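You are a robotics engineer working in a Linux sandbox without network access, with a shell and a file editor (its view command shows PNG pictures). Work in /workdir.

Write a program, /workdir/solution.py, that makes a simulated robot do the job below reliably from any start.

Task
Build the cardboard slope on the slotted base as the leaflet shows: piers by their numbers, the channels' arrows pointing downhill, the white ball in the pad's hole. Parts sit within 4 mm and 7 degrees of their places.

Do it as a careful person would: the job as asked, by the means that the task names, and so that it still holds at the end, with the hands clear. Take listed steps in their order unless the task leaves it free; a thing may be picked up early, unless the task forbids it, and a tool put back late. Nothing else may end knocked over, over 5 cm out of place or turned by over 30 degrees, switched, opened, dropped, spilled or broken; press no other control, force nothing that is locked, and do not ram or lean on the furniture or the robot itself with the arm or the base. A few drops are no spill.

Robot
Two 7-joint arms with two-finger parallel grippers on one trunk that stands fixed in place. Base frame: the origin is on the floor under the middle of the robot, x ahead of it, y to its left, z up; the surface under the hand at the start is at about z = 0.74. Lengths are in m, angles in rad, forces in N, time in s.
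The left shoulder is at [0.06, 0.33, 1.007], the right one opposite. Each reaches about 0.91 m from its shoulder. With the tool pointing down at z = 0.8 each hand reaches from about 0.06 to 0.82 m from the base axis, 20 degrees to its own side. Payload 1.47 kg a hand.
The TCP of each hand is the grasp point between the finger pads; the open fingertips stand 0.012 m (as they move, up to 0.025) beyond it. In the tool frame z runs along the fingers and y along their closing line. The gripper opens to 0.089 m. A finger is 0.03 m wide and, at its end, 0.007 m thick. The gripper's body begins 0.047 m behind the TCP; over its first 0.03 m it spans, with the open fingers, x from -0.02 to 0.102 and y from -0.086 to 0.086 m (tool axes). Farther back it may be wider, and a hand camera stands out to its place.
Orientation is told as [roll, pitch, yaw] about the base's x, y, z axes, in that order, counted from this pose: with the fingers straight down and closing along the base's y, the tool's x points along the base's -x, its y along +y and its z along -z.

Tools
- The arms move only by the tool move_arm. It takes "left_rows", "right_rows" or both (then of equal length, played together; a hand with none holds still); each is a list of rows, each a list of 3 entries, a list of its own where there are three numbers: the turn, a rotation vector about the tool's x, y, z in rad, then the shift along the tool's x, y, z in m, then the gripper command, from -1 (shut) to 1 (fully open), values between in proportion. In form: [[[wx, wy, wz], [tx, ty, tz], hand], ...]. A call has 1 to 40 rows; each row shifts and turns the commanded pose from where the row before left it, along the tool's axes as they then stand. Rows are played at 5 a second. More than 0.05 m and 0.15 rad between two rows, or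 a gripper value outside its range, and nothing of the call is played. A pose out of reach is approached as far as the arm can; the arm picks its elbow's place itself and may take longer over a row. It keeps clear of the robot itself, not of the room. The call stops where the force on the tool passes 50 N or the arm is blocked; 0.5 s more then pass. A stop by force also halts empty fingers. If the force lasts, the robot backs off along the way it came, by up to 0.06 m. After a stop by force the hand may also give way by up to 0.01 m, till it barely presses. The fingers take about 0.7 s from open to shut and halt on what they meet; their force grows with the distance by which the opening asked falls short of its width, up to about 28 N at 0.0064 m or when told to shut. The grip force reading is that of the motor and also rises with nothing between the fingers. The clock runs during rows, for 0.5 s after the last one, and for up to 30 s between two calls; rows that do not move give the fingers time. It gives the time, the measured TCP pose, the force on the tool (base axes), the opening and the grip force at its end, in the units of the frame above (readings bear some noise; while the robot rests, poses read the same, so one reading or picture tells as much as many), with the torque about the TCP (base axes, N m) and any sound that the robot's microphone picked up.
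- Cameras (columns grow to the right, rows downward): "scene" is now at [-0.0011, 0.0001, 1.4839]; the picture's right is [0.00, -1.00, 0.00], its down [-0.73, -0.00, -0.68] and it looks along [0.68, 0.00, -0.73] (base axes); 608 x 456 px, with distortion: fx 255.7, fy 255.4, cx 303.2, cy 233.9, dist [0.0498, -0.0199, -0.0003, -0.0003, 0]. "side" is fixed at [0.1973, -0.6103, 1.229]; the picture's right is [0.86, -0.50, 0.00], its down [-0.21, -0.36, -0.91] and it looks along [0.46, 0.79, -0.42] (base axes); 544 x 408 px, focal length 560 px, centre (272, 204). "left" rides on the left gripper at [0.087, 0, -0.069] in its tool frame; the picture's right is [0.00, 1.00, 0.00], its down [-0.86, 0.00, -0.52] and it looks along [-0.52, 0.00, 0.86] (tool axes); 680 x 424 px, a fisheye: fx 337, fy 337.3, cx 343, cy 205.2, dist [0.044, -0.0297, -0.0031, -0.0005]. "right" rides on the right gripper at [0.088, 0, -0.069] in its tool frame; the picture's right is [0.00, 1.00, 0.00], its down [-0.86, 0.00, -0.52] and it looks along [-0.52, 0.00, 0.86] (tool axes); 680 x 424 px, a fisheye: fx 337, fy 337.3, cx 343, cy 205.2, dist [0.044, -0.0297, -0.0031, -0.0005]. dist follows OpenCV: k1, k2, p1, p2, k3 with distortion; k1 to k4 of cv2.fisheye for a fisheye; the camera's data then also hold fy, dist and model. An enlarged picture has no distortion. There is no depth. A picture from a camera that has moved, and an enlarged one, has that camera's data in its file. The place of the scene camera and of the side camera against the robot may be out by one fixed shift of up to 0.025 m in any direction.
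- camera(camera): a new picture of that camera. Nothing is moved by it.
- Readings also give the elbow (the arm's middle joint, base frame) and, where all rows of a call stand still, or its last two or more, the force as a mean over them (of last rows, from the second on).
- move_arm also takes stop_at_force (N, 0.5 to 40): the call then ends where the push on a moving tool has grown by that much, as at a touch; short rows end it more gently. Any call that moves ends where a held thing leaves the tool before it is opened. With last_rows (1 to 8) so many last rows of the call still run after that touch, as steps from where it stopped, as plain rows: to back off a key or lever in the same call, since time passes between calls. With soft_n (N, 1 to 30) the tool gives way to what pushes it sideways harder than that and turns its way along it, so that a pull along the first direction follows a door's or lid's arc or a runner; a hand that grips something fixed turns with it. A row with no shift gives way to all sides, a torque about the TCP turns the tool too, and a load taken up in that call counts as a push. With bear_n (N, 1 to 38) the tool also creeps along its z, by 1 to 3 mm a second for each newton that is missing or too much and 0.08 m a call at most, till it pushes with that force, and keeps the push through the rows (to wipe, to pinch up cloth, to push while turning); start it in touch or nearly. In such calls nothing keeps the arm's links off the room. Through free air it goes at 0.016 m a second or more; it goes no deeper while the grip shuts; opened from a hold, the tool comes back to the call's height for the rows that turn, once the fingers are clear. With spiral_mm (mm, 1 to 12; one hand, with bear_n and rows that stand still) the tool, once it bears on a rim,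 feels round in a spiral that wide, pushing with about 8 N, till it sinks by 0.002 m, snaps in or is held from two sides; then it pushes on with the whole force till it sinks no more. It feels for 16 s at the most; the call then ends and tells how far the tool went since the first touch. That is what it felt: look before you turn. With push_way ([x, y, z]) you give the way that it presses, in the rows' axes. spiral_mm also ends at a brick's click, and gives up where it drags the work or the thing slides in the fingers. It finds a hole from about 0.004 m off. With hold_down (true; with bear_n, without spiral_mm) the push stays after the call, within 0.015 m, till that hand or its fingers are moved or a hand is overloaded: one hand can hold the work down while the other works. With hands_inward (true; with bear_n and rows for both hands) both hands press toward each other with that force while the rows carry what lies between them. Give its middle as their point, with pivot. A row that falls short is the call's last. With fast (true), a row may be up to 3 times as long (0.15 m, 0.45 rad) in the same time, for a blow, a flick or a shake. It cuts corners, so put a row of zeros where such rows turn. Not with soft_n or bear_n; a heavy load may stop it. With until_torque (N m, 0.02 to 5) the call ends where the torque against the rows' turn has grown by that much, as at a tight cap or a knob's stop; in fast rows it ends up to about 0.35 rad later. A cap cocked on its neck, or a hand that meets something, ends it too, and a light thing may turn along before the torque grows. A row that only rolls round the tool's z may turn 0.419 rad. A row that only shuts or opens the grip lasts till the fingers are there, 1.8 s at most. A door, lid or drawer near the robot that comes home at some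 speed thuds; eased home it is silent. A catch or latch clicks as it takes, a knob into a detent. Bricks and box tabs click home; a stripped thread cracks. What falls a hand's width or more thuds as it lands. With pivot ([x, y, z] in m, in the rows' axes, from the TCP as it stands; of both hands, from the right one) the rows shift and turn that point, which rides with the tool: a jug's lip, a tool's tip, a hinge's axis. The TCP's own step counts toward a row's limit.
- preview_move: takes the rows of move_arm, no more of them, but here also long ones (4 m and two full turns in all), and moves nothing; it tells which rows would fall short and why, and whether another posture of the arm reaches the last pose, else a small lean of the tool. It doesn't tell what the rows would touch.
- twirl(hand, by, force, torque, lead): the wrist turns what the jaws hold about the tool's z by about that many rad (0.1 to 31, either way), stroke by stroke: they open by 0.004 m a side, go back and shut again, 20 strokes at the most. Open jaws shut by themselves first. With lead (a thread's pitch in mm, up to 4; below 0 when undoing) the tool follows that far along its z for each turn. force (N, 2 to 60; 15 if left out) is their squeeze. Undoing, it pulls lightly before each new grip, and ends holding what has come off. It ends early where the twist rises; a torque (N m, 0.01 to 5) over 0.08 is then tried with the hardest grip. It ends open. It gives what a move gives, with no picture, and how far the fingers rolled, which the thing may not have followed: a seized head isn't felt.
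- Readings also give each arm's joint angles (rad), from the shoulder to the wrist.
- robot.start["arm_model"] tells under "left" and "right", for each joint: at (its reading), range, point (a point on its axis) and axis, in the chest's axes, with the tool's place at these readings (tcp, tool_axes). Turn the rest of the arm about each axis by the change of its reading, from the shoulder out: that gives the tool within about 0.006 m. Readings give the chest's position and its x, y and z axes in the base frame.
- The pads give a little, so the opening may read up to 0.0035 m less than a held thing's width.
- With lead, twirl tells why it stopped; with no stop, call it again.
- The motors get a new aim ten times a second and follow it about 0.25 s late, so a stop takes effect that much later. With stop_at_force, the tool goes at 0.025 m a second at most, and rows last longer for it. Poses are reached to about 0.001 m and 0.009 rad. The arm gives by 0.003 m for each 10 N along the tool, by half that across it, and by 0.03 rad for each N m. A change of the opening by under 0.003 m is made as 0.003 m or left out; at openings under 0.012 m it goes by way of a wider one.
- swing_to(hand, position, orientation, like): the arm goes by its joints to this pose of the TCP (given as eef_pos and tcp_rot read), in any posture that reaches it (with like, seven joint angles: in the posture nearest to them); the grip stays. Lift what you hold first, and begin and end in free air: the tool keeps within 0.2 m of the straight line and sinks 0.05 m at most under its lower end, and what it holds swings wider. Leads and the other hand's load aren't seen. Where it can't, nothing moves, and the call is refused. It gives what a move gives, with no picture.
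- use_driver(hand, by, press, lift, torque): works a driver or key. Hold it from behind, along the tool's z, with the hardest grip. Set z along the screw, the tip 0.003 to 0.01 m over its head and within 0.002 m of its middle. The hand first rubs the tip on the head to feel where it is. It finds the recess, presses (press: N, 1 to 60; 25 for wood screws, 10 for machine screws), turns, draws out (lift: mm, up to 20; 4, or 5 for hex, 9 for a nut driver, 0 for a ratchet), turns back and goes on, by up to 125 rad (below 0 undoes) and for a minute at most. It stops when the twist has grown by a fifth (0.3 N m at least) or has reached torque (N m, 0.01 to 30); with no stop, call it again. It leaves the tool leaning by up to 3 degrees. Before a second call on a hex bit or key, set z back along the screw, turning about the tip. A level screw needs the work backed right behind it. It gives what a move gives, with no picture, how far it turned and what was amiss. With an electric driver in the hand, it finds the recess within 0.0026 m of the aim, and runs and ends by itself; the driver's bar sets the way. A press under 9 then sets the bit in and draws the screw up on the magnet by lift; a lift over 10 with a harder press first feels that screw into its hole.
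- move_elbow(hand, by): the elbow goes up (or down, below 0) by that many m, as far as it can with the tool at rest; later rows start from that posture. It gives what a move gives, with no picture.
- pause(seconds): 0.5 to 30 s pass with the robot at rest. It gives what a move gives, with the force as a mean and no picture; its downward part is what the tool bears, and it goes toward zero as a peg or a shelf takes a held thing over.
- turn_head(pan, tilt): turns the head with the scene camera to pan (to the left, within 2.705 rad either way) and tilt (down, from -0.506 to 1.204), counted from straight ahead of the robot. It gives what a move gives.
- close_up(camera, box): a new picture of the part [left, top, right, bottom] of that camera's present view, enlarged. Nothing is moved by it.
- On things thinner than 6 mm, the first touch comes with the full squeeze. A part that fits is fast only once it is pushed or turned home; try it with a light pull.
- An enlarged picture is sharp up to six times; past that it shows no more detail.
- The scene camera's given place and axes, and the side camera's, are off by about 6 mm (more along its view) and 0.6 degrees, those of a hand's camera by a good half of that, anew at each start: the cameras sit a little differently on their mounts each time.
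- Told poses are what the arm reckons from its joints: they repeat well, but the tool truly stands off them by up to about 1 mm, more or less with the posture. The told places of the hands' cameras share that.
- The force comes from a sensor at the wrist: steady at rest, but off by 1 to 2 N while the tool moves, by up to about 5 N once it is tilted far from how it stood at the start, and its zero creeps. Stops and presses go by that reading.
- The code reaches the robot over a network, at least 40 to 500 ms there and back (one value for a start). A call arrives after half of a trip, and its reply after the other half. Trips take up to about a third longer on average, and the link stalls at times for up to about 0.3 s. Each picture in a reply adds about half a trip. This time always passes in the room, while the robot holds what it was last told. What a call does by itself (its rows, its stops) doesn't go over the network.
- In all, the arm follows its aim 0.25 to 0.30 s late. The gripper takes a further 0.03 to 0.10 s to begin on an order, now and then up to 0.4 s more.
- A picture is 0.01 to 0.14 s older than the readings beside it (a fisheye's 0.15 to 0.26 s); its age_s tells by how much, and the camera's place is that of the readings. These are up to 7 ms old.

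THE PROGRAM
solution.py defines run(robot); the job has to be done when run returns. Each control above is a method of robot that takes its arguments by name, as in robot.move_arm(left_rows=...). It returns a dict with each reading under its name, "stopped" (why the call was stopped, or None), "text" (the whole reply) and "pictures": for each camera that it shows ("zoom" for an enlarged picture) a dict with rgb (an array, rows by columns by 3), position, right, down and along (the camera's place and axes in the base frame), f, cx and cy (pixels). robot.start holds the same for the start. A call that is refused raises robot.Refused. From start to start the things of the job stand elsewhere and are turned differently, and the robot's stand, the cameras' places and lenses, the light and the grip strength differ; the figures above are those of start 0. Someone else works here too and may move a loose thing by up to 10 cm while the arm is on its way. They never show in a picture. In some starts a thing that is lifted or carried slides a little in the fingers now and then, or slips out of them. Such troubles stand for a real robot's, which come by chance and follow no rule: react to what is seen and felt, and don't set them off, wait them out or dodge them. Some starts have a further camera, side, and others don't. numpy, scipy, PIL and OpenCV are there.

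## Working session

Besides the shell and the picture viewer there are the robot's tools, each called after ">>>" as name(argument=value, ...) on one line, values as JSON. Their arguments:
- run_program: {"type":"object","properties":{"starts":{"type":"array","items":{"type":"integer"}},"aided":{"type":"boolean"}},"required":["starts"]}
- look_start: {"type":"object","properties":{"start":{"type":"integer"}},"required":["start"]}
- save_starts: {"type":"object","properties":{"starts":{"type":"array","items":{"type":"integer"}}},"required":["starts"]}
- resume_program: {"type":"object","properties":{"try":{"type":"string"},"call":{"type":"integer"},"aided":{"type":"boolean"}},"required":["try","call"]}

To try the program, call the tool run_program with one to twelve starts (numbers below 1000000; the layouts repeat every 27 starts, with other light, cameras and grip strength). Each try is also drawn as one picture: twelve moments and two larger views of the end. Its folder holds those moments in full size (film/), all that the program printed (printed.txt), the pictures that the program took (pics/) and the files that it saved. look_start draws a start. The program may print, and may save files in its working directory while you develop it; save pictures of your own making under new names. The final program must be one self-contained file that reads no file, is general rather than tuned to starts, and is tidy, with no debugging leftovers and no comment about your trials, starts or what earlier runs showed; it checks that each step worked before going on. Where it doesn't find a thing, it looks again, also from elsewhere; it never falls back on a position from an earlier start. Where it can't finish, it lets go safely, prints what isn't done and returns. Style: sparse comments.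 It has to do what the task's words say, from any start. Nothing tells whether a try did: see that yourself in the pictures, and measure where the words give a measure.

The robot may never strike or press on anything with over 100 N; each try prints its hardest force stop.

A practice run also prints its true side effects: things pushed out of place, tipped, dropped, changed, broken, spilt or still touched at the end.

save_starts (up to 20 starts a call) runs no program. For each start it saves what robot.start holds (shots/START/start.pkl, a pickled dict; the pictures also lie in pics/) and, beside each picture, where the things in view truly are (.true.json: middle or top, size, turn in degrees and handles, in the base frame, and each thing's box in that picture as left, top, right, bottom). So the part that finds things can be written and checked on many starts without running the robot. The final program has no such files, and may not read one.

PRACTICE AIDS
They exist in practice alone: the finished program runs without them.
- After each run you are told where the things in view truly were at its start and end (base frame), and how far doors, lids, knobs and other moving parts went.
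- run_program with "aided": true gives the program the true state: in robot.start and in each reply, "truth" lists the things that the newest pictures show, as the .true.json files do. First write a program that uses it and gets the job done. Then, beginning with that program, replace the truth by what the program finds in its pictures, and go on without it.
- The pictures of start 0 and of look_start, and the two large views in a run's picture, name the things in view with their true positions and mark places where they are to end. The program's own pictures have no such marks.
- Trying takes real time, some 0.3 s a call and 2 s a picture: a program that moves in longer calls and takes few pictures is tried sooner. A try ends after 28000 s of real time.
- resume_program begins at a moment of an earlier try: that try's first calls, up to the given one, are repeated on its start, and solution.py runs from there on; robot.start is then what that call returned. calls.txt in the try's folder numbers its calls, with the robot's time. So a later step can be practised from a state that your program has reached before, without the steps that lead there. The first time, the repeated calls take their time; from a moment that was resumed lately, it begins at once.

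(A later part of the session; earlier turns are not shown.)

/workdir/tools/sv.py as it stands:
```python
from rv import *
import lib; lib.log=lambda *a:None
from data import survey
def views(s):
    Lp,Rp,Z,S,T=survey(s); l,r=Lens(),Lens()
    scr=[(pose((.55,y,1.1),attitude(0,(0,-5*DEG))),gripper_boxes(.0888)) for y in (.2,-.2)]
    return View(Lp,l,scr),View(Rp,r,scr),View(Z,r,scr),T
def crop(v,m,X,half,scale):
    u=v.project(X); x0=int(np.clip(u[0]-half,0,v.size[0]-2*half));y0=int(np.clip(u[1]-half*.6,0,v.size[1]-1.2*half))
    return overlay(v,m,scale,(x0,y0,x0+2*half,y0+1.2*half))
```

```bash
cd /workdir; cat src/c_vision.py src/c_wfind.py
```

```text
def play(shift, turn):
    return np.r_[np.broadcast_to(shift, 3) * MM, np.broadcast_to(turn, 3) * DEG]


ON_TABLE = play((10, 10, 0), (0, 0, 10))
MOUNT_PLAY = play((4, 4, 6), 0.5)
POSE_PLAY = play(0.6, 0.1)


class Lens:
    """What is learnt about one camera: how it truly sits on its mount, and its colour cast."""

    def __init__(self):
        self.frame = np.eye(4)
        self.gains = None


class View:
    """A picture with its camera, as maps of lightness, redness and yellowness."""

    def __init__(self, picture, lens, screens=()):
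        self.lens, self.screens = lens, screens
        axes = np.array([picture[key] for key in ("right", "down", "along")], float).T
        self.told = pose(picture["position"], Rotation.from_matrix(axes).as_matrix())
        self.frame = np.eye(4)
        self.focal = np.array([picture["f"], picture.get("fy", picture["f"])])
        self.centre = np.array([picture["cx"], picture["cy"]]) - 0.5
        self.model, self.dist = picture.get("model"), picture.get("dist")
        rgb = cv2.GaussianBlur(np.asarray(picture["rgb"], np.float32), (0, 0), 0.7)
        self.size = np.array(rgb.shape[1::-1])
        if lens.gains is None:
            lit = rgb[(rgb.min(2) > 30) & (rgb.max(2) < 240)]
            lens.gains = 1 / np.median(lit / lit.mean(1, keepdims=True), 0)
        r, g, b = cv2.split((rgb * lens.gains).astype(np.float32))
        floor = 0.12 * np.percentile(g, 70)
        light = np.log((r + g + b) / 3 + floor)
        self.tones = [light, (r - g) / (r + g + floor), (g - b) / (g + b + floor), light]
        self.rgb = picture["rgb"]  #DBG

    @property
    def camera(self):
        return self.told @ self.lens.frame @ self.frame

    @property
    def eye(self):
        return self.camera[:3, 3]

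    def pixels(self, local):
        x, y, z = local[..., 0], local[..., 1], local[..., 2]
        if self.model == "fisheye":
            radius = np.hypot(x, y) + 1e-12
            angle = np.minimum(np.arctan2(radius, z), 1.4)
            scale = angle * np.polyval(np.r_[self.dist[::-1], 1], angle ** 2) / radius
        else:
            scale = 1 / np.maximum(z, 1e-3)
            if self.model:
                square = np.minimum((x * x + y * y) * scale ** 2, 3)
                scale = scale * (1 + square * (self.dist[0] + square * self.dist[1]))
        return np.stack([x * scale, y * scale], -1) * self.focal + self.centre

    def project(self, points):
        return self.pixels(carry(inverse(self.camera), points))

    def holds(self, pixels, margin=2):
        inside = ((pixels > margin) & (pixels < self.size - 1 - margin)).all(-1)
        if self.model == "fisheye":
            inside &= np.linalg.norm((pixels - self.centre) / self.focal, axis=-1) < 1.0
        return inside

    def read(self, tone, pixels):
        where = pixels.reshape(len(pixels), -1, 2).astype(np.float32)
        values = cv2.remap(self.tones[tone], where, None, cv2.INTER_LINEAR, borderMode=cv2.BORDER_REPLICATE)
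        return values.reshape(pixels.shape[:-1])

    def shows(self, points, things=()):
        """Which points lie in the picture, hidden neither by the grippers nor by the things."""
        shown = self.holds(self.project(points), 4)
        for frame, boxes in self.screens:
            shown &= first_hit(carry(inverse(frame), self.eye), carry(inverse(frame), points), boxes) > 1
        for thing in things:
            shown &= thing.hits(self.eye, points) > 0.985
        return shown

    def mask(self, things):
        """The pixels that the things cover."""
        mask = np.zeros(self.size[::-1], np.uint8)
        for thing in things:
            for corners in thing.shape.corners:
                steps = [np.linspace(corners[k], corners[k + 4], 2 + int(np.ptp(corners[:, 0]) / 0.05)) for k in range(4)]
                pixels = np.clip(self.project(carry(thing.frame, np.stack(steps, 1))), -3000, 3000)
                for piece in np.concatenate([pixels[:-1], pixels[1:]], 1):
                    cv2.fillConvexPoly(mask, cv2.convexHull(np.round(piece * 4).astype(np.int32)), 1, shift=2)
        return mask


def visible_edges(view, thing, scene):
    """The thing's edge samples that should show in the view, in its own axes."""
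    eye = carry(inverse(thing.frame), view.eye)
    rows = thing.shape.edges(eye)
    rows = rows[view.holds(view.project(carry(thing.frame, rows[:, :3])), 4)]
    outside, inside = (carry(thing.frame, rows[:, :3] + by * MM * across(rows, eye)) for by in (1.5, -1.5))
    others = [other for other in scene if other.name != thing.name]
    keep = view.shows(outside, others) & view.shows(inside, others)
    for other in others:
        if other.shape.tone == RED:
            keep &= ~np.isin(rows[:, 9], (RED, YELLOW)) | np.isinf(other.hits(view.eye, outside))
    return rows[keep]


# By tone: the least step that makes an edge, and how unsure its place is, in pixels and in metres.
STEP_NEEDED = np.array([0.07, 0.035, 0.04, 0.07])
EDGE_BLUR = np.array([0.45, 0.7, 0.7, 0.45])
EDGE_DOUBT = np.array([0.2, 0.25, 0.3, 0.9]) * MM


class Match:
    """Edge samples of one thing in one view, and where the picture shows them."""

    def __init__(self, view, thing, rows, span):
        self.view, self.thing, self.points = view, thing, rows[:, :3]
        world, turn = carry(thing.frame, self.points), thing.frame[:3, :3].T
        pixels = view.project(world)
        tangent = unit(view.project(world + 1e-4 * rows[:, 3:6] @ turn) - pixels)
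        normal = tangent[:, ::-1] * (1, -1)
        falling = view.project(world + 1e-4 * rows[:, 6:9] @ turn) - pixels
        self.normal = normal * np.sign((normal * falling).sum(1))[:, None]
        scale = view.focal[0] / np.linalg.norm(world - view.eye, axis=1)
        tones = rows[:, 9].astype(int)
        self.noise = np.maximum(EDGE_BLUR[tones], EDGE_DOUBT[tones] * scale)
        step = np.maximum(0.5, span * scale / 10)
        offsets, aside = np.arange(-13, 14), np.linspace(-1, 1, 5)
        reach = np.maximum(1.0, 0.9 * MM * scale)
        grid = (pixels[:, None, None] + (step[:, None] * self.normal)[:, None, None] * offsets[:, None, None]
                + (reach[:, None] * tangent)[:, None, None] * aside[:, None])
        profile = np.zeros(grid.shape[:2])
        for tone in set(tones):
            profile[tones == tone] = view.read(tone, grid[tones == tone]).mean(2)
        grey = np.isin(tones, (LIGHT, BEVEL))
        profile[grey] = np.exp(profile[grey] - profile[grey].mean(1, keepdims=True))
        drop = (profile[:, :-4] + profile[:, 1:-3] - profile[:, 3:-1] - profile[:, 4:]) / 2
        inner = drop[:, 1:-1]
        peaks = (inner >= drop[:, :-2]) & (inner >= drop[:, 2:]) & (inner > STEP_NEEDED[tones, None])
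        spread = (offsets[3:-3] * (step / np.maximum(span * scale, 1.5))[:, None]) ** 2
        best = (np.where(peaks, np.sqrt(np.abs(inner)), 0) * np.exp(-spread)).argmax(1)
        index = np.arange(len(best))
        before, peak, after = (drop[index, best + k] for k in range(3))
        fine = np.clip((before - after) / (2 * np.minimum(before - 2 * peak + after, -1e-6)), -0.5, 0.5)
        self.found = peaks[index, best]
        self.seen = pixels + ((best - 10 + fine) * step)[:, None] * self.normal
        self.slack = np.maximum(self.noise * 2, span * scale * 0.35)

    def errors(self):
        return ((self.view.project(carry(self.thing.frame, self.points)) - self.seen) * self.normal).sum(1)

    def agreeing(self):
        return self.found & (np.abs(self.errors()) < 3 * self.noise)

    def slopes(self, mover):
        """How the errors change with a step of the mover in its own axes; None if it has no part in them."""
        if mover is self.view or mover is self.view.lens:
            frame, sign = self.view.camera, -1
        elif mover is self.thing or mover is self.thing.carrier:
            frame, sign = mover.frame, 1
        else:
            return None
        world = carry(self.thing.frame, self.points)
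        moved = self.view.project(world + 1e-5 * frame[:3, :3].T[:, None]) - self.view.project(world)
        pull = (moved * self.normal).sum(2).T / 1e-5
        return sign * np.c_[pull, np.cross(carry(inverse(frame), world), pull)]


def fit(views, things, free, others=(), spans=(6, 4, 2.5, 1.5, 1.0)):
    """Moves the free things, views and lenses, each within its play, till the things' edges lie on the pictures'.

    Each thing's fit becomes the share of its visible edges that the pictures confirm."""
    def place(mover):
        return getattr(mover, "own", mover.frame)

    origins = [place(mover).copy() for mover in free]
    scale = np.concatenate(list(free.values()))
    names = {thing.name for thing in things}
    scene = list(things) + [other for other in others if other.name not in names]
    matches = []
    for span in spans:
        pairs = [(view, thing, visible_edges(view, thing, scene)) for view in views for thing in things]
        matches = [Match(*pair, span * MM) for pair in pairs if len(pair[2]) > 3]
        slopes = [np.hstack([np.zeros((len(match.points), 6)) if part is None else part
                             for part in map(match.slopes, free)]) * scale for match in matches]
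        for _ in range(3):
            moved = np.concatenate([difference(origin, place(mover)) for origin, mover in zip(origins, free)])
            normal, side = np.eye(len(scale)), -moved / np.where(scale > 0, scale, np.inf)
            for match, rows in zip(matches, slopes):
                errors = match.errors()
                weights = 0.25 * match.found / (match.noise * (1 + (errors / match.slack) ** 2)) ** 2
                normal += rows.T @ (rows * weights[:, None])
                side -= rows.T @ (weights * errors)
            for mover, step in zip(free, (np.linalg.solve(normal, side) * scale).reshape(-1, 6)):
                mover.frame = nudged(mover.frame, step)
    for thing in things:
        verdicts = [verdict for match in matches if match.thing is thing for verdict in match.agreeing()]
        thing.fit = sum(verdicts) / max(len(verdicts), thing.shape.enough)
    return matches


CELL = 2 * MM
BENCH = np.array([(0.36, -0.60), (0.96, 0.50)])


def about(point, radius):
    return np.array([point[:2] - radius, point[:2] + radius])


def table_grid(area, z):
    x, y = np.meshgrid(*(np.arange(low, high, CELL) for low, high in area.T), indexing="ij")
    return np.stack([x, y, np.full_like(x, TABLE + z)], -1)


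def falls(view, tone, area, z):
    """For eight directions, maps of the level at height z that tell where the tone falls that way."""
    pixels = view.project(table_grid(area, z))
    level = view.read(tone, pixels)
    slope = np.stack([cv2.Sobel(level, cv2.CV_32F, 0, 1), cv2.Sobel(level, cv2.CV_32F, 1, 0)], -1) / 4
    size = np.linalg.norm(slope, axis=-1, keepdims=True)
    slope *= view.holds(pixels, 4)[..., None] * size / (size ** 2 + (1.5 * STEP_NEEDED[tone]) ** 2)
    ways = np.float32([(np.cos(angle), np.sin(angle)) for angle in np.arange(8) * 45 * DEG])
    return np.array([cv2.dilate(np.maximum(-slope @ way, 0) ** 2, np.ones((2, 2))) for way in ways])


def propose(view, shape, rest, yaws, area, count):
    """The likeliest poses of the shape, lying on the table as rest tells, with its origin in the area."""
    above = carry(inverse(rest), np.array([0.01, -0.02, 2.0]))
    rows = shape.edges(above)
    rows = rows[::max(1, len(rows) // 90)]
    places, ways = carry(rest, rows[:, :3]), across(rows, above) @ rest[:3, :3].T
    border = int(np.linalg.norm(places[:, :2], axis=1).max() / CELL) + 2
    wider = area + np.array([[-border], [border]]) * CELL
    maps, layers = {}, []
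    for z, tone in zip(np.round(places[:, 2] / (3 * MM)) * 3 * MM, rows[:, 9].astype(int)):
        if (tone, z) not in maps:
            maps[tone, z] = falls(view, tone, wider, z)
            if tone in (RED, YELLOW):
                maps[tone, z] = np.maximum(maps[tone, z], falls(view, tone, wider, min(z, 3 * MM)))
        layers.append(maps[tone, z])
    grid = table_grid(area - CELL / 2, 0)
    size = np.minimum(np.array(layers[0].shape[1:]) - 2 * border, grid.shape[:2])
    best, best_yaw = np.zeros(size, np.float32), np.zeros(size)
    for yaw in yaws:
        cells = np.round(places @ rot(UP * yaw).T / CELL).astype(int) + border
        sides = np.round((np.arctan2(ways[:, 1], ways[:, 0]) + yaw) / (45 * DEG)).astype(int) % 8
        score = np.zeros(size, np.float32)
        for layer, side, (i, j, _) in zip(layers, sides, cells):
            score += layer[side, i:i + size[0], j:j + size[1]]
        best_yaw[score > best] = yaw
        best = np.maximum(best, score)
    frames, grid = [], grid[:size[0], :size[1]]
    for _ in range(count):
        cell = np.unravel_index(best.argmax(), best.shape)
        frames.append(flat(*grid[cell][:2], best_yaw[cell]) @ rest)
        local = carry(inverse(frames[-1]), grid[..., :2] @ np.eye(2, 3) + UP * carry(frames[-1], shape.middle)[2])
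        best[box_distance(local, np.array([[shape.low, shape.high]])) < 8 * MM] = 0
    return frames


def table_play(frame):
    """The play of a thing that lies on the table with one of its axes upright."""
    upright = np.abs(frame[2, :3]) > 0.7
    return play(np.where(upright, 2.0, 10.0), np.where(upright, 10.0, 0.3))


def search(view, name, shape, yaws, area=BENCH, others=(), rest=np.eye(4), count=3):
    """Things of that shape on the table, the best confirmed first."""
    found = [Thing(name, shape, frame) for frame in propose(view, shape, rest, yaws * DEG, area, count)]
    for thing in found:
        refit(view, thing, table_play(thing.frame), others)
    return sorted(found, key=lambda thing: -thing.fit)


def refit(view, thing, slack, others, spans=(6, 4, 2.5, 1.5, 1.0)):
    """Fits one thing; a channel is turned to match its arrows, a ball must look white."""
    fit([view], [thing], {thing: slack}, others, spans)
    if thing.shape is CHANNEL and arrow_contrast(view, thing, others) < -0.04:
        thing.frame = thing.frame @ HALF_TURN
        fit([view], [thing], {thing: slack}, others, spans[-3:])
    if thing.shape is BALL and not looks_white(view, thing, others):
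        thing.fit = 0.0
    return thing.fit


def arrow_contrast(view, channel, others=()):
    """Above zero if the arrows point along the channel's x, below if they point the other way."""
    tones = []
    for points in (BARBS * (-1, 1, 1), BARBS):
        points = carry(channel.frame, points)
        shown = view.shows(points, [channel] + [other for other in others if other.name != channel.name])
        if shown.sum() < 3:
            return 0.0
        tones.append(view.read(LIGHT, view.project(points[shown])).mean())
    return tones[0] - tones[1]


def looks_white(view, ball, others):
    """Whether the ball's face is even, pale, and lighter than what lies round it."""
    angles = np.arange(24)[:, None] * 15 * DEG
    first = unit(np.cross(view.eye - ball.middle, (1, 0, 0)))
    rim = BALL.radius * (np.cos(angles) * first + np.sin(angles) * unit(np.cross(view.eye - ball.middle, first)))
    face, around = (ball.middle + np.concatenate([rim * part for part in parts]) for parts in ((0.1, 0.3, 0.5), (1.6, 2)))
    face = face[view.shows(face, [other for other in others if other.name != ball.name])]
    around = around[view.shows(around)]
    if len(face) < 20 or len(around) < 10:
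        return False
    light, red, yellow = (view.read(tone, view.project(face)) for tone in (LIGHT, RED, YELLOW))
    beside = np.median(view.read(LIGHT, view.project(around)))
    log("   white", np.round([np.ptp(light), np.percentile(light, 80) - beside, np.median(red), np.median(yellow)], 2))  #DBG
    return np.ptp(light) < 0.6 and np.percentile(light, 80) > beside and np.median(red) < 0.08 and np.median(yellow) < 0.11


def search_ball(view, area=BENCH, others=(), count=6):
    """White balls on the table, the best confirmed first."""
    grid = table_grid(area, 12 * MM)
    pixels = view.project(grid)
    light, red, yellow = (view.read(tone, pixels) for tone in (LIGHT, RED, YELLOW))
    offsets = np.round([(8 * np.cos(angle), 8 * np.sin(angle)) for angle in np.arange(12) * 30 * DEG]).astype(int)
    around = np.sort([np.roll(cv2.blur(light, (2, 2)), offset, (0, 1)) for offset in offsets], 0)[-3]
    pale = cv2.blur(np.maximum(red, yellow * 0.7), (3, 3)) < 0.08
    inner = cv2.erode(cv2.blur(light, (3, 3)), np.ones((2, 2)))
    score = np.where(pale & view.holds(pixels, 8), inner - around, -1)
    score0 = score.copy()  #DBG
    found = []
    while len(found) < count and score.max() > -0.05:
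        spot = grid[np.unravel_index(score.argmax(), score.shape)]
        score[np.linalg.norm(grid - spot, axis=-1) < 14 * MM] = -1
        if view.shows(spot[None], [other for other in others if other.shape is not BALL])[0]:
            found.append(Thing("ball", BALL, flat(*spot[:2], 0, TABLE + BALL_RADIUS * MM)))
            found[-1].score = score0[np.unravel_index(np.linalg.norm(grid - spot, axis=-1).argmin(), score.shape)]  #DBG
            refit(view, found[-1], play((5, 5, 0), 0), others, (4, 2.5, 1.5))
    return sorted(found, key=lambda thing: -thing.fit)


def clutter_map(views, things):
    """Points of the table where every view that shows them has colour or edges that the things don't explain."""
    grid = table_grid(BENCH, 8 * MM)
    votes, looks = np.zeros((2, *grid.shape[:2]))
    for view in views:
        pixels = view.project(grid)
        light, red, yellow = (view.read(tone, pixels) for tone in (LIGHT, RED, YELLOW))
        known = cv2.remap(view.mask(things), pixels.astype(np.float32), None, cv2.INTER_NEAREST)
        open_table = view.shows(grid.reshape(-1, 3)).reshape(known.shape) & (cv2.dilate(known, np.ones((9, 9))) == 0)
        odd = (cv2.morphologyEx(light, cv2.MORPH_GRADIENT, np.ones((3, 3))) > 0.2) | (np.hypot(red, yellow) > 0.12)
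        votes += open_table & (cv2.dilate(np.uint8(odd & open_table), np.ones((3, 3))) > 0)
        looks += open_table
    taken = cv2.morphologyEx(np.uint8((votes == looks) & (looks > 0)), cv2.MORPH_OPEN, np.ones((3, 3)))
    return grid[::2, ::2][taken[::2, ::2] > 0]


HALF_TURN = pose(axes=rot(UP * np.pi))


def holder_slot(x):
    return pose((x * MM, 0, SLOT_FLOOR * MM))


def sort_cards(views, holder):
    """The cards in the holder, in the order whose outlines best cover the pictures' cardboard."""
    choices = [[Thing(name, CARDS[name], holder_slot(x), holder) for name in CARDS] for x in HOLDER_SLOTS]
    orders = list(itertools.permutations(range(len(CARDS))))
    scores = np.zeros(len(orders))
    for view in views:
        masks = np.array([[view.mask([card]) for card in row] for row in choices], bool)
        doubtful = masks.any((0, 1)) & ~masks.all(1).any(0)
        if doubtful.sum() < 100:
            continue
        card_tone = np.percentile(view.tones[RED][masks.all(1).any(0)], 70)
        limit = card_tone * np.where(view.mask([holder])[doubtful], 0.62, 0.4)
        evidence = np.clip((view.tones[RED][doubtful] - limit) / (0.15 * card_tone), -1, 1)
        masks = masks[:, :, doubtful]
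        scores += [evidence[masks[range(len(order)), order].any(0)].sum() for order in orders]
    log("order", np.sort(scores)[::-1][:4].round())  #DBG
    return [row[k] for row, k in zip(choices, orders[scores.argmax()])]
```

```bash
cd /workdir; cat src/d_dbg.py src/e_arm.py src/f_plan.py; cat tools/t6.py
```

```text
import pickle, time
np.set_printoptions(precision=2, suppress=True, linewidth=220)
_LOG = []
_COUNT = [0]


def log(*a):
    if not _LOG:
        _LOG.append(open("log.txt", "w"))
    print(*a, file=_LOG[0], flush=True)


def fmt(frame):
    return "%s %s" % (np.round(frame[:3, 3] * 1000, 1), np.round(Rotation.from_matrix(frame[:3, :3]).as_euler("xyz") / DEG, 1))


def fmd(d):
    return "%s %s" % (np.round(d[:3] * 1000, 2), np.round(d[3:] / DEG, 2))


def keep_view(hand, picture, view):
    _COUNT[0] += 1
    view.number = _COUNT[0]
    ok, png = cv2.imencode(".png", np.ascontiguousarray(picture["rgb"]))
    pickle.dump((hand, {**picture, "rgb": png}, view.lens.frame, view.lens.gains, view.screens), open("v%03d.pkl" % view.number, "wb"))
    log("  view", view.number, hand)


def log_call(rig, control, arguments):
    r = rig.readings
    for arm in rig.arms:
        if arguments.get("hand") == arm.hand or arm.hand + "_rows" in arguments:
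            y, l = yaw_and_lean(arm.tcp[:3, :3])
            opts = {k: v for k, v in arguments.items() if "rows" not in k and k not in ("hand", "position", "orientation", "like")}
            log("    %.1f %s %s %s yaw %.1f lean %s w %.1f/%.0f F %s j7 %.2f elb %s %s %s" % (r["time"], control[:5], arm.hand[0], np.round(arm.tcp[:3, 3] * 1000, 1), y / DEG, np.round(l / DEG, 1),
                arm.width * 1000, arm.reading("grasp_force"), arm.reading("ft_force"), arm.reading("joint angles")[6], np.round(arm.reading("elbow"), 2), opts or "", r["stopped"] or ""))
            extra = [k for k in r if not k.startswith(("left_", "right_", "chest", "head")) and k not in ("time", "stopped", "text", "pictures", "truth")]
            if extra:
                log("      extra", {k: r[k] for k in extra})


def attitude(yaw, lean=(0, 0)):
    """Tool axes: fingers down, turned by yaw, then leant by a level rotation vector."""
    return rot((*lean, 0)) @ rot(UP * yaw) @ POINTING_DOWN


def yaw_and_lean(axes):
    lean = unit(np.cross(-UP, axes[:, 2])) * np.arccos(np.clip(-axes[2, 2], -1, 1))
    return yaw_of(rot(-lean) @ axes @ POINTING_DOWN), lean[:2]


SHOULDERS = {"left": np.array([0.06, 0.33, 1.007]), "right": np.array([0.06, -0.33, 1.007])}
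WIDEST = 0.089


def stretch(hand, frame):
    """How far the wrist is from the shoulder at this tool pose."""
    fingers = frame[:3, 2]
    arm = frame[:3, 3] - 0.247 * fingers - SHOULDERS[hand]
    return np.linalg.norm(arm - 0.076 * unit(arm - fingers * (arm @ fingers)))


def wrist_turn(hand, frame):
    """The last joint's angle with the elbow up, from -pi to pi; it rises with the tool's yaw."""
    fingers = frame[:3, 2]
    arm = frame[:3, 3] - 0.247 * fingers - SHOULDERS[hand]
    return np.arctan2(arm @ frame[:3, 1], arm @ frame[:3, 0])


def path(hand, start, goal, shift, turn):
    """Poses from start to goal, in steps of at most shift and turn, the way round that the wrist can go."""
    (yaw, lean), (goal_yaw, goal_lean) = yaw_and_lean(start[:3, :3]), yaw_and_lean(goal[:3, :3])
    swing = (goal_yaw - yaw + np.pi) % (2 * np.pi) - np.pi
    side = 1 if hand == "left" else -1
    turns = [(side * wrist_turn(hand, frame) + np.pi + 0.3) % (2 * np.pi) for frame in (start, goal)]
    swing += 2 * np.pi * np.round((side * (turns[1] - turns[0]) - swing) / (2 * np.pi))
    way = goal[:3, 3] - start[:3, 3]
    count = int(np.ceil(max(np.linalg.norm(way) / shift, (abs(swing) + np.linalg.norm(goal_lean - lean)) / turn, 1)))
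    return [pose(start[:3, 3] + t * way, attitude(yaw + t * swing, lean + t * (goal_lean - lean)))
            for t in np.arange(1, count + 1) / count]


class Arm:
    """One arm with its gripper and camera. The aim is the pose that the robot was last told."""

    def __init__(self, rig, hand):
        self.rig, self.hand = rig, hand
        self.aim = self.tcp
        self.opening = WIDEST
        self.lens = Lens()
        self.sight = View(rig.readings["pictures"][hand], self.lens)
        self.mount = inverse(self.tcp) @ self.sight.told

    def reading(self, name):
        return np.array(self.rig.readings[f"{self.hand}_{name}"])

    @property
    def tcp(self):
        return pose(self.reading("eef_pos"), Rotation.from_euler("xyz", self.reading("tcp_rot")).as_matrix() @ POINTING_DOWN)

    @property
    def width(self):
        return float(self.reading("grip_width"))

    def rows(self, frames):
        grip = float(np.clip(2 * self.opening / WIDEST - 1, -1, 1))
        steps = [difference(a, b) for a, b in zip([self.aim] + frames, frames)]
        return [[step[3:].tolist(), step[:3].tolist(), grip] for step in steps]

    def route(self, goals, shift, turn):
        frames = [self.aim]
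        for goal in goals:
            frames += path(self.hand, frames[-1], goal, shift, turn)
        return frames[1:]

    def move(self, *goals, shift=0.035, turn=0.13, **options):
        """Goes through the goals; returns why it was stopped, or None."""
        frames = self.route(goals, shift, turn)
        for first in range(0, len(frames), 40):
            part = frames[first:first + 40]
            reply = self.rig.call("move_arm", **{self.hand + "_rows": self.rows(part)}, **options)
            self.aim = self.tcp if reply["stopped"] or "bear_n" in options else part[-1]
            if reply["stopped"]:
                return reply["stopped"]
        return None

    def grip(self, opening):
        self.opening = opening
        self.move(self.aim)

    def can_reach(self, *goals):
        rows = self.rows(self.route(goals, 0.12, 0.5))[:40]
        return "short" not in self.rig.robot.preview_move(**{self.hand + "_rows": rows})["text"]

    def swing(self, frame, like):
        angles = Rotation.from_matrix(frame[:3, :3] @ POINTING_DOWN).as_euler("xyz")
        self.rig.call("swing_to", hand=self.hand, position=frame[:3, 3].tolist(), orientation=angles.tolist(), like=like)
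        self.aim = self.tcp

    def look(self, point=None, radius=None):
        """The camera's whole picture, or an enlarged one of so much about a point."""
        if point is None:
            picture = self.rig.robot.camera(camera=self.hand)["pictures"][self.hand]
        else:
            self.sight.told = self.tcp @ self.mount
            half = np.clip(self.sight.focal[0] * np.arctan2(radius, np.linalg.norm(point - self.sight.eye)), 55, 200)
            middle = np.clip(self.sight.project(point), half, self.sight.size - half)
            corners = [int(value) for value in np.r_[middle - half, middle + half]]
            picture = self.rig.robot.close_up(camera=self.hand, box=corners)["pictures"]["zoom"]
        screens = [(arm.tcp, gripper_boxes(arm.width)) for arm in self.rig.arms]
        view = View(picture, self.lens, screens)
        keep_view(self.hand, picture, view)  #DBG
        return view


class Rig:
    def __init__(self, robot):
        self.robot, self.readings = robot, robot.start
        self.arms = [Arm(self, hand) for hand in HANDS]

    def call(self, control, **arguments):
        self.readings = getattr(self.robot, control)(**arguments)
        log_call(self, control, arguments)  #DBG
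        return self.readings


Grip = collections.namedtuple("Grip", "cost tool width opening")
Plan = collections.namedtuple("Plan", "cost hand grip goal")
LONGEST_STRETCH = 0.628


def pinch(cost, point, axes, beyond, width, margin):
    """The grip whose fingertips end so far beyond the point; lengths in mm."""
    place = np.array(point) * MM + axes[:, 2] * (beyond * MM - fingertip(width * MM))
    return Grip(cost, pose(place, axes), width * MM, (width + 2 * margin) * MM)


def leaning(yaw, pitch, roll=0):
    """Tool axes that lean by pitch about the closing line, and by roll across it (degrees)."""
    return attitude(yaw * DEG) @ rot((0, pitch * DEG, 0)) @ rot((roll * DEG, 0, 0))


def dip(pitch, roll=0, width=0):
    """How far the lowest corner of the leaning fingertips lies under their middle, in mm."""
    return 13.5 * np.sin(abs(pitch) * DEG) + (width / 2 + 9) * np.sin(abs(roll) * DEG)


def card_grips(part):
    top = HEIGHTS[part.name] - NOTCH * (part.name != "backstop")
    for yaw, pitch, depth in itertools.product((90, -90), (0, 10, -10, 20, -20, 28, -28, 35, -35), (30, 24, 18, 13)):
        axes = leaning(yaw, pitch)
        yield pinch(abs(pitch) / 8 + (30 - depth) / 6, (0, 0, top - depth / 2), axes, depth / 2, 6, 7)


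def channel_grips(part):
    choices = (0, 180), (0, 8, -8, 16, -16, 24, -24), (0, 10, -10, 18, -18, 25, -25), (0, 15, -15, 30, -30, 50, -50)
    for yaw, pitch, roll, along in itertools.product(*choices):
        axes, cost = leaning(yaw, pitch, roll), abs(pitch) / 5 + (along / 22) ** 2
        if roll:
            yield pinch(cost + 20 + abs(roll) / 4, (along, 0, 2 + dip(pitch, roll, 33)), axes, 0, 32, 4)
            continue
        for extra, low, margin in ((0, 5, 6), (1, 5, 3), (2, 9.5, 3), (4, 9.5, 1.5)):
            yield pinch(cost + extra, (along, 0, max(low, 3 + dip(pitch))), axes, 0, 30, margin)
        for side in (-1, 1):
            yield pinch(cost + 30, (along, 13.5 * side, 11 + dip(pitch)), axes, 0, 3, 4)


def pad_grips(part):
    for yaw, pitch, (extra, margin) in itertools.product((0, 90, 180, 270), (0, 10, -10, 20, -20), ((0, 6), (1, 3))):
        yield pinch(abs(pitch) / 3 + extra, (0, 0, 7 + dip(pitch)), leaning(yaw, pitch), 0, 50, margin)
        yield pinch(abs(pitch) / 3 + extra + 20, (0, 0, 3 + dip(pitch * 1.5)), leaning(yaw, pitch * 1.5), 0, 50, margin)


def ball_grips(part):
    choices = range(0, 360, 15), (0, 12, -12, 20, -20, 27, -27, 33, -33), (0, 5, -5, 8, -8), ((0, 7), (1.5, 3))
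    for yaw, pitch, aside, (extra, margin) in itertools.product(*choices):
        axes = part.frame[:3, :3].T @ leaning(yaw, pitch)
        corner = 13.5 - aside * np.sign(pitch)
        beyond = min(5.0, (BALL_RADIUS - 1.2 - corner * np.sin(abs(pitch) * DEG)) / np.cos(pitch * DEG))
        if beyond > 3.4:
            cost = abs(pitch) / 8 + abs(aside) / 5 + 2 * (5 - beyond) + extra
            yield pinch(cost, axes[:, 0] * aside, axes, beyond, 2 * BALL_RADIUS, margin)


def grips(part):
    maker = {CHANNEL: channel_grips, PAD: pad_grips, BALL: ball_grips}.get(part.shape, card_grips)
    return sorted(maker(part), key=lambda grip: grip.cost)


def seat(name):
    """Where a part belongs, in the base's axes."""
    if name in SLOTS:
        return pose((SLOTS[name] * MM, 0, SLOT_FLOOR * MM))
    if name == "pad":
        return pose((PAD_AT * MM, 0, DECK * MM))
    if name == "ball":
        return pose((PAD_AT * MM, 0, (DECK + 16 + 6.9) * MM))
    piers = ("pier 1", "pier 2") if name == "upper channel" else ("pier 3", "pier 4")
    high, low = (np.array([SLOTS[pier] + 3, 0, SLOT_FLOOR + HEIGHTS[pier] - NOTCH]) * MM for pier in piers)
    slope = rot((0, np.arctan2(high[2] - low[2], low[0] - high[0]), 0))
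    return pose((high + low) / 2, slope) @ pose((-2.5 * MM, 0, -6 * MM))


def like_poses(part, frame, tool):
    """The poses at this frame that look the same, for a part that is held as tool tells."""
    if part.shape is PAD:
        return [frame @ pose(axes=rot(UP * k * np.pi / 2)) for k in range(4)]
    if part.shape is BALL:
        turns = [leaning(yaw, pitch) for pitch in (0, 10, -10) for yaw in (0, 180)]
        return [frame @ pose(axes=axes @ tool[:3, :3].T) for axes in turns]
    return [frame]


def posture_cost(hand, frame):
    """Grows as the arm nears the end of its reach or of its wrist's turn."""
    length, spare = stretch(hand, frame), np.pi - abs(wrist_turn(hand, frame))
    if length > LONGEST_STRETCH or length < 0.27 or spare < 0.32 or frame[2, 2] > -0.55:
        return np.inf
    return (max(length - 0.595, 0) / 0.012) ** 2 + 3 * max(0.7 - spare, 0)


class Obstacles:
    """Things and clutter as clouds of points, to tell how near a gripper or a part comes to them."""

    def __init__(self, things, clutter):
        clouds = [carry(thing.frame, thing.shape.points) for thing in things]
        clouds.append(np.concatenate([clutter * (1, 1, 0) + UP * (TABLE + z * MM) for z in (4, 12, 20)]))
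        self.owners = np.repeat(np.arange(len(clouds)), [len(cloud) for cloud in clouds])
        self.points = np.concatenate(clouds).astype(np.float32)
        self.count = len(clouds)

    def gaps(self, frame, boxes, far=0.03):
        """The distances, up to far, from the boxes at this frame to each obstacle, and last to the table."""
        local = carry(inverse(frame).astype(np.float32), self.points)
        near = ((local > boxes[:, 0].min(0) - far) & (local < boxes[:, 1].max(0) + far)).all(1)
        gaps = np.full(self.count, far)
        np.minimum.at(gaps, self.owners[near], box_distance(local[near], boxes.astype(np.float32)))
        return np.r_[gaps, frame[2, 3] + (boxes * frame[2, :3]).min(1).sum(1).min() - TABLE]

    def crowding(self, frame, opening):
        gaps = self.gaps(frame, gripper_boxes(opening), 0.008) / MM
        if gaps.min() < 0.7:
            return np.inf
        return (np.maximum(6 - gaps[:-1], 0) ** 2).sum() / 4


def best_plan(part, goals, at_start, at_goal, hands=HANDS, limit=np.inf, barred=()):
    """The cheapest hand and grip that take the part from where it lies to one of the goals."""
    best = Plan(limit, None, None, None)
    for grip in grips(part):
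        if grip.cost >= best.cost:
            break
        start = part.frame @ grip.tool
        costs = {hand: grip.cost + posture_cost(hand, start) for hand in hands
                 if not any(hand == plan.hand and np.allclose(plan.grip.tool, grip.tool) for plan in barred)}
        options = sorted(((cost + posture_cost(hand, goal @ grip.tool) + 0.2 * swing_between(hand, start, goal @ grip.tool)
                           + 4 * (1 + (goal @ grip.tool)[2, 2]), hand, goal)
                          for hand, cost in costs.items() if cost < best.cost
                          for frame in goals for goal in like_poses(part, frame, grip.tool)), key=lambda option: option[0])
        if not options or options[0][0] >= best.cost:
            continue
        crowding = at_start.crowding(start, grip.opening)
        for cost, hand, goal in options:
            if cost + crowding < best.cost:
                cost += crowding + at_goal.crowding(goal @ grip.tool, grip.width + 6 * MM)
                best = min(best, Plan(cost, hand, grip, goal), key=lambda plan: plan.cost)
    return best if best.hand else None


def swing_between(hand, start, goal):
    return abs(wrist_turn(hand, goal) - wrist_turn(hand, start))


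from sv import *
import time
def layout(s):
    T=survey(s)[4]
    K,cl=pickle.load(open('/workdir/view/lay%d.pkl'%s,'rb')); K=dict(K)
    W={'base':Thing('base',BASE,K['base']),'leaf0':Thing('leaf0',LEAFLET,K['leaf0']),'leaf1':Thing('leaf1',LEAFLET,K['leaf1'])}
    def tf(t,z=TABLE): return flat(*t['centre'][:2],t['yaw']*DEG,z)
    ch=[]
    for t in T:
        n=t['name']
        if n=='pier holder': W['holder']=Thing('holder',HOLDER,tf(t))
        if n in('card pier','card backstop'):
            k=[k for k,h in HEIGHTS.items() if abs(h-t['size'][2]*1000)<.4][0]; W[k]=Thing(k,CARDS[k],tf(t,.746))
        if n=='card channel': ch.append(tf(t))
        if n=='target pad': W['pad']=Thing('pad',PAD,tf(t))
        if n=='white ball': W['ball']=Thing('ball',BALL,tf(t,.7495))
    ch.sort(key=lambda f:f[0,3])
    W['lower channel']=Thing('lower channel',CHANNEL,ch[0]);W['upper channel']=Thing('upper channel',CHANNEL,ch[1])
    keep=np.ones(len(cl),bool)
    for t in W.values(): keep&=box_distance(carry(inverse(t.frame),cl),t.shape.boxes)>.02
    return W,cl[keep]
if __name__=='__main__':
  for s in map(int,sys.argv[1:]):
    W,cl=layout(s); t0=time.time(); print(s,end=' ')
    for n in ['pier 1','pier 2','pier 3','pier 4','pad','backstop','lower channel','upper channel','ball']:
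        ob=Obstacles([t for k,t in W.items() if k!=n],cl); goal=W['base'].frame@seat(n)
        p=best_plan(W[n],[goal],ob,ob)
        if p:
            y,l=yaw_and_lean((W[n].frame@p.grip.tool)[:3,:3])
            print('%s:%s%.0f y%.0f l%.0f'%(n[0]+n[-1],p.hand[0].upper(),p.cost,y/DEG,np.linalg.norm(l)/DEG),end=' ')
        else: print(n,'NONE',end=' ')
        W[n].frame=goal
    print('%.1fs'%(time.time()-t0))
```

```bash
cd /workdir; cat src/z_main.py tools/build.py tools/sv.py tools/data.py tools/rv.py tools/draw.py tools/t4.py; ls runs runs/013_start0 | head -60
```

```text
def run(robot):
    rig = Rig(robot)
    L, R = rig.arms
    like = [0.3, 0.04, 0, 1.64, 0, 1.38, -2.87]
    R.swing(pose((0.5, -0.3, 1.1), attitude(0, (0, -5 * DEG))), like)
    L.swing(pose((0.55, 0.2, 1.1), attitude(0, (0, -5 * DEG))), like)
    L.lens.frame = pose(np.array([-1.99, 4.32, 5.19]) * MM, rot(np.array([.41, .07, -.07]) * DEG))
    base = Thing('base', BASE, flat(.56, .1313, -89.8 * DEG))
    card = Thing('pier 1', CARDS['pier 1'], flat(.640, .219, -92 * DEG, .746))
    A = attitude(178 * DEG)
    L.opening = 0.022
    L.move(pose((.640, .219, .95), A), pose((.640, .219, .90), A))
    v = L.look(card.middle, 0.1)
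    fit([v], [card], {card: play((3, 3, 0), (0, 1, 1))}); log(card.fit, fmt(card.frame))
    G = card.frame @ pose((0, 0, .085), attitude(-90 * DEG))
    L.move(G, shift=0.01, stop_at_force=5)
    L.grip(0.002)
    hold = inverse(L.tcp) @ card.frame
    L.move(shifted(G, (0, 0, .03)), shifted(G, (-.08, 0, .03)))
    def slot(dx=0, dy=0, z=0, a=0, b=0, yaw=0):
        return base.frame @ pose(np.array([-170 + dx, dy, DECK + z]) * MM, rot(np.array([b, a, yaw]) * DEG))
    L.move(slot(z=5) @ inverse(hold))
    v = L.look(slot()[:3, 3] + (0, 0, 0.03), 0.09)
    fit([v], [base], {base: play((2, 2, 0), (0, 0, 0.5))}, [card.at(L.tcp @ hold)]); log(base.fit, fmt(base.frame))
    c = card.at(L.tcp @ hold)
    fit([v], [c], {c: play((1, 2, 1), (1, 0.2, 0.2))}, [base]); log(c.fit, fmd(difference(L.tcp @ hold, c.frame)))
    hold = inverse(L.tcp) @ c.frame
    def where(tag):
        log(tag, fmd(difference(slot(), L.tcp @ hold)))
    for dx in (-1.5, -1, -.5, 0, .5, 1, 1.5):
        L.move(slot(dx, 0, 3) @ inverse(hold)); where('above')
        L.move(slot(dx, 0, -6) @ inverse(hold), shift=0.001, stop_at_force=3); where('DIRECT dx %s' % dx)
        L.move(shifted(L.aim, (0, 0, 0.008)), shift=0.004)
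    for dy in (-2, -1, 1, 2):
        L.move(slot(0, dy, 3) @ inverse(hold)); where('above')
        L.move(slot(0, dy, -6) @ inverse(hold), shift=0.001, stop_at_force=3); where('DIRECT dy %s' % dy)
        L.move(shifted(L.aim, (0, 0, 0.008)), shift=0.004)
    for dx, dy in ((1.5, 0), (-1, 1.5), (1, -1.5)):
        L.move(slot(dx, dy, 1.5) @ inverse(hold)); where('above')
        L.move(L.aim, bear_n=8, spiral_mm=3); where('SPIRAL %s %s' % (dx, dy)); log(rig.readings['text'][:400])
        L.move(shifted(L.aim, (0, 0, 0.016)), shift=0.004)
        v = L.look(slot()[:3, 3] + (0, 0, 0.03), 0.09)
        c = card.at(L.tcp @ hold)
        fit([v], [c], {c: play((1, 2, 1), (1, 0.2, 0.2))}, [base]); log(c.fit, fmd(difference(L.tcp @ hold, c.frame)))
import glob,sys,re
def source(final=False,upto='zz'):
    out=''
    for f in sorted(glob.glob('/workdir/src/*.py')):
        name=f.split('/')[-1]
        if name>upto or (final and 'dbg' in name): continue
        out+=open(f).read()
    if final: out=''.join(l for l in out.splitlines(True) if '#DBG' not in l)
    return out.rstrip('\n')+'\n'
if __name__=='__main__':
    if 'lib' not in sys.argv: open('/workdir/solution.py','w').write(source('final' in sys.argv))
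    open('/workdir/tools/lib.py','w').write(source())
from rv import *
import lib; lib.log=lambda *a:None
from data import survey
def views(s):
    Lp,Rp,Z,S,T=survey(s); l,r=Lens(),Lens()
    scr=[(pose((.55,y,1.1),attitude(0,(0,-5*DEG))),gripper_boxes(.0888)) for y in (.2,-.2)]
    return View(Lp,l,scr),View(Rp,r,scr),View(Z,r,scr),T
def crop(v,m,X,half,scale):
    u=v.project(X); x0=int(np.clip(u[0]-half,0,v.size[0]-2*half));y0=int(np.clip(u[1]-half*.6,0,v.size[1]-1.2*half))
    return overlay(v,m,scale,(x0,y0,x0+2*half,y0+1.2*half))
import glob,json,sys
sys.path.insert(0,'/workdir/tools')
from cam import load
def survey(s):
    d=[x for x in sorted(glob.glob(f'/workdir/runs/0*_start{s}')) if x.split('/')[-1][:3] in('009','010','011')][0]
    L=load(sorted(glob.glob(d+'/pics/*_left.png'))[-1]);R=load(sorted(glob.glob(d+'/pics/*_right.png'))[-1])
    Z=[load(f) for f in sorted(glob.glob(d+'/pics/*_zoom.png'))]
    th={}
    for T in json.load(open(d+'/truth.json')):
        for t in T or []: th[(t['name'],tuple(t['centre']))]=t
    return L,R,Z[0],Z[1],list(th.values())
import sys,pickle,glob; sys.path.insert(0,'/workdir/tools')
from lib import *
from draw import overlay
from mont import mont
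def loadv(run,n,lens=None):
    hand,p,frame,gains,screens=pickle.load(open(glob.glob('/workdir/runs/'+run+'*')[0]+'/v%03d.pkl'%n,'rb'))
    p['rgb']=cv2.imdecode(p['rgb'],1)
    if lens is None: lens=Lens(); lens.frame=frame; lens.gains=gains
    v=View(p,lens,screens); v.hand=hand
    return v
def tonepic(v,k,lo,hi): return np.dstack([((v.tones[k]-lo)/(hi-lo)*255).clip(0,255).astype(np.uint8)]*3)
if __name__=='__main__':
    mont([loadv(sys.argv[1],int(n)).rgb for n in sys.argv[4:]],'/workdir/view/a.png',int(sys.argv[2]),float(sys.argv[3]))
import numpy as np, cv2
from lib import *
def overlay(view,matches,scale=1,crop=None):
    im=np.ascontiguousarray(view.rgb).copy()
    im=(255*(im/max(np.percentile(im,99),60)).clip(0,1)**0.8).astype(np.uint8)
    if scale!=1: im=cv2.resize(im,None,fx=scale,fy=scale,interpolation=cv2.INTER_CUBIC)
    for m in matches:
        if m.view is not view: continue
        px=(view.project(carry(m.thing.frame,m.points))+0.5)*scale-0.5
        for p,a in zip(px,m.agreeing()):
            cv2.circle(im,(int(p[0]*16),int(p[1]*16)),14,(0,255,0) if a else (255,0,255),-1,cv2.LINE_AA,4)
    if crop: im=im[int(crop[1]*scale):int(crop[3]*scale),int(crop[0]*scale):int(crop[2]*scale)]
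    return im
from sv import *
import time
for s in map(int,sys.argv[1:]):
    VL,VR,VZ,T=views(s); t0=time.time()
    def err(th,name,sym):
        c=min([t for t in T if t['name']==name],key=lambda t:np.linalg.norm(th.middle-t['centre']))
        return '%.2f d%.0f a%.0f'%(th.fit,1000*np.linalg.norm((th.middle-c['centre'])[:2]),(yaw_of(th.frame)/DEG-c['yaw']+sym/2)%sym-sym/2)
    print(s,end=' ')
    b=search(VL,'base',BASE,np.arange(-130,-49,1.5),np.array([(.42,-.25),(.78,.3)]),count=1)[0]; print('B%.2f'%b.fit,np.round(b.frame[:2,3],2),end=' ')
    for V in (VL,VR):
        bb=b.at(b.frame); fit([V],[bb],{bb:ON_TABLE},spans=(12,8,5,3,2,1)); V.base=bb
    VR.lens.frame=inverse(VR.told)@b.frame@inverse(VR.base.frame)@VR.told
    h=search(VL,'holder',HOLDER,np.arange(-180,0,3),others=[b]); print('H',err(h[0],'pier holder',180),end=' ')
    cs=sort_cards([VL,VR],h[0]); print(''.join(c.name[-1] for c in cs),end=' ')
    lf=search(VR,'leaf',LEAFLET,np.arange(-110,-69,1.5),np.array([(.65,-.8),(1,.3)]),count=3)
    print('L',np.round([x.fit for x in lf],2),end=' ')
    for i,x in enumerate(lf): x.name='leaf%d'%i
    K=[b,h[0],*cs,*lf[:2]]
    p=search(VR,'pad',PAD,np.arange(0,90,6),others=K); print('P',err(p[0],'target pad',90),round(p[1].fit,2),end=' ')
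    c=search(VR,'ch',CHANNEL,np.arange(0,180,3),others=K,count=3)
    for x in c[:2]: print('C',err(x,'card channel',360),end=' ')
    print('%.2f'%c[2].fit,end=' ')
    c[1].name='ch2'; K+=[p[0],*c[:2]]
    o=search_ball(VR,others=K); print('O',err(o[0],'white ball',1)[:-3],np.round([x.fit for x in o[1:2]],2),end=' ')
    K.append(o[0]); cl=clutter_map([VL,VR],K)
    print('%.1fs'%(time.time()-t0))
    pickle.dump(([(t.name,t.frame) for t in K],cl),open('/workdir/view/lay%d.pkl'%s,'wb'))
    im=np.ascontiguousarray(VR.rgb).copy()
    for u in VR.project(cl).round().astype(int): cv2.circle(im,tuple(map(int,u)),1,(255,0,0),-1)
    cv2.imwrite('/workdir/view/cl%d.png'%s,im[:300,:,::-1])
runs:
003_start1
004_start0
005_start0
006_start0
007_start0
008_start0
009_start0
009_start1
009_start10
009_start11
009_start2
009_start3
009_start4
009_start5
009_start6
009_start7
009_start8
009_start9
010_start12
010_start13
010_start14
010_start15
010_start16
010_start17
010_start18
010_start19
011_start20
011_start21
011_start22
011_start23
011_start24
011_start25
011_start26
012_start0
013_start0

runs/013_start0:
calls.txt
film
film.png
log.txt
pics
printed.txt
solution.py
v001.pkl
v002.pkl
v003.pkl
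v004.pkl
v005.pkl
```

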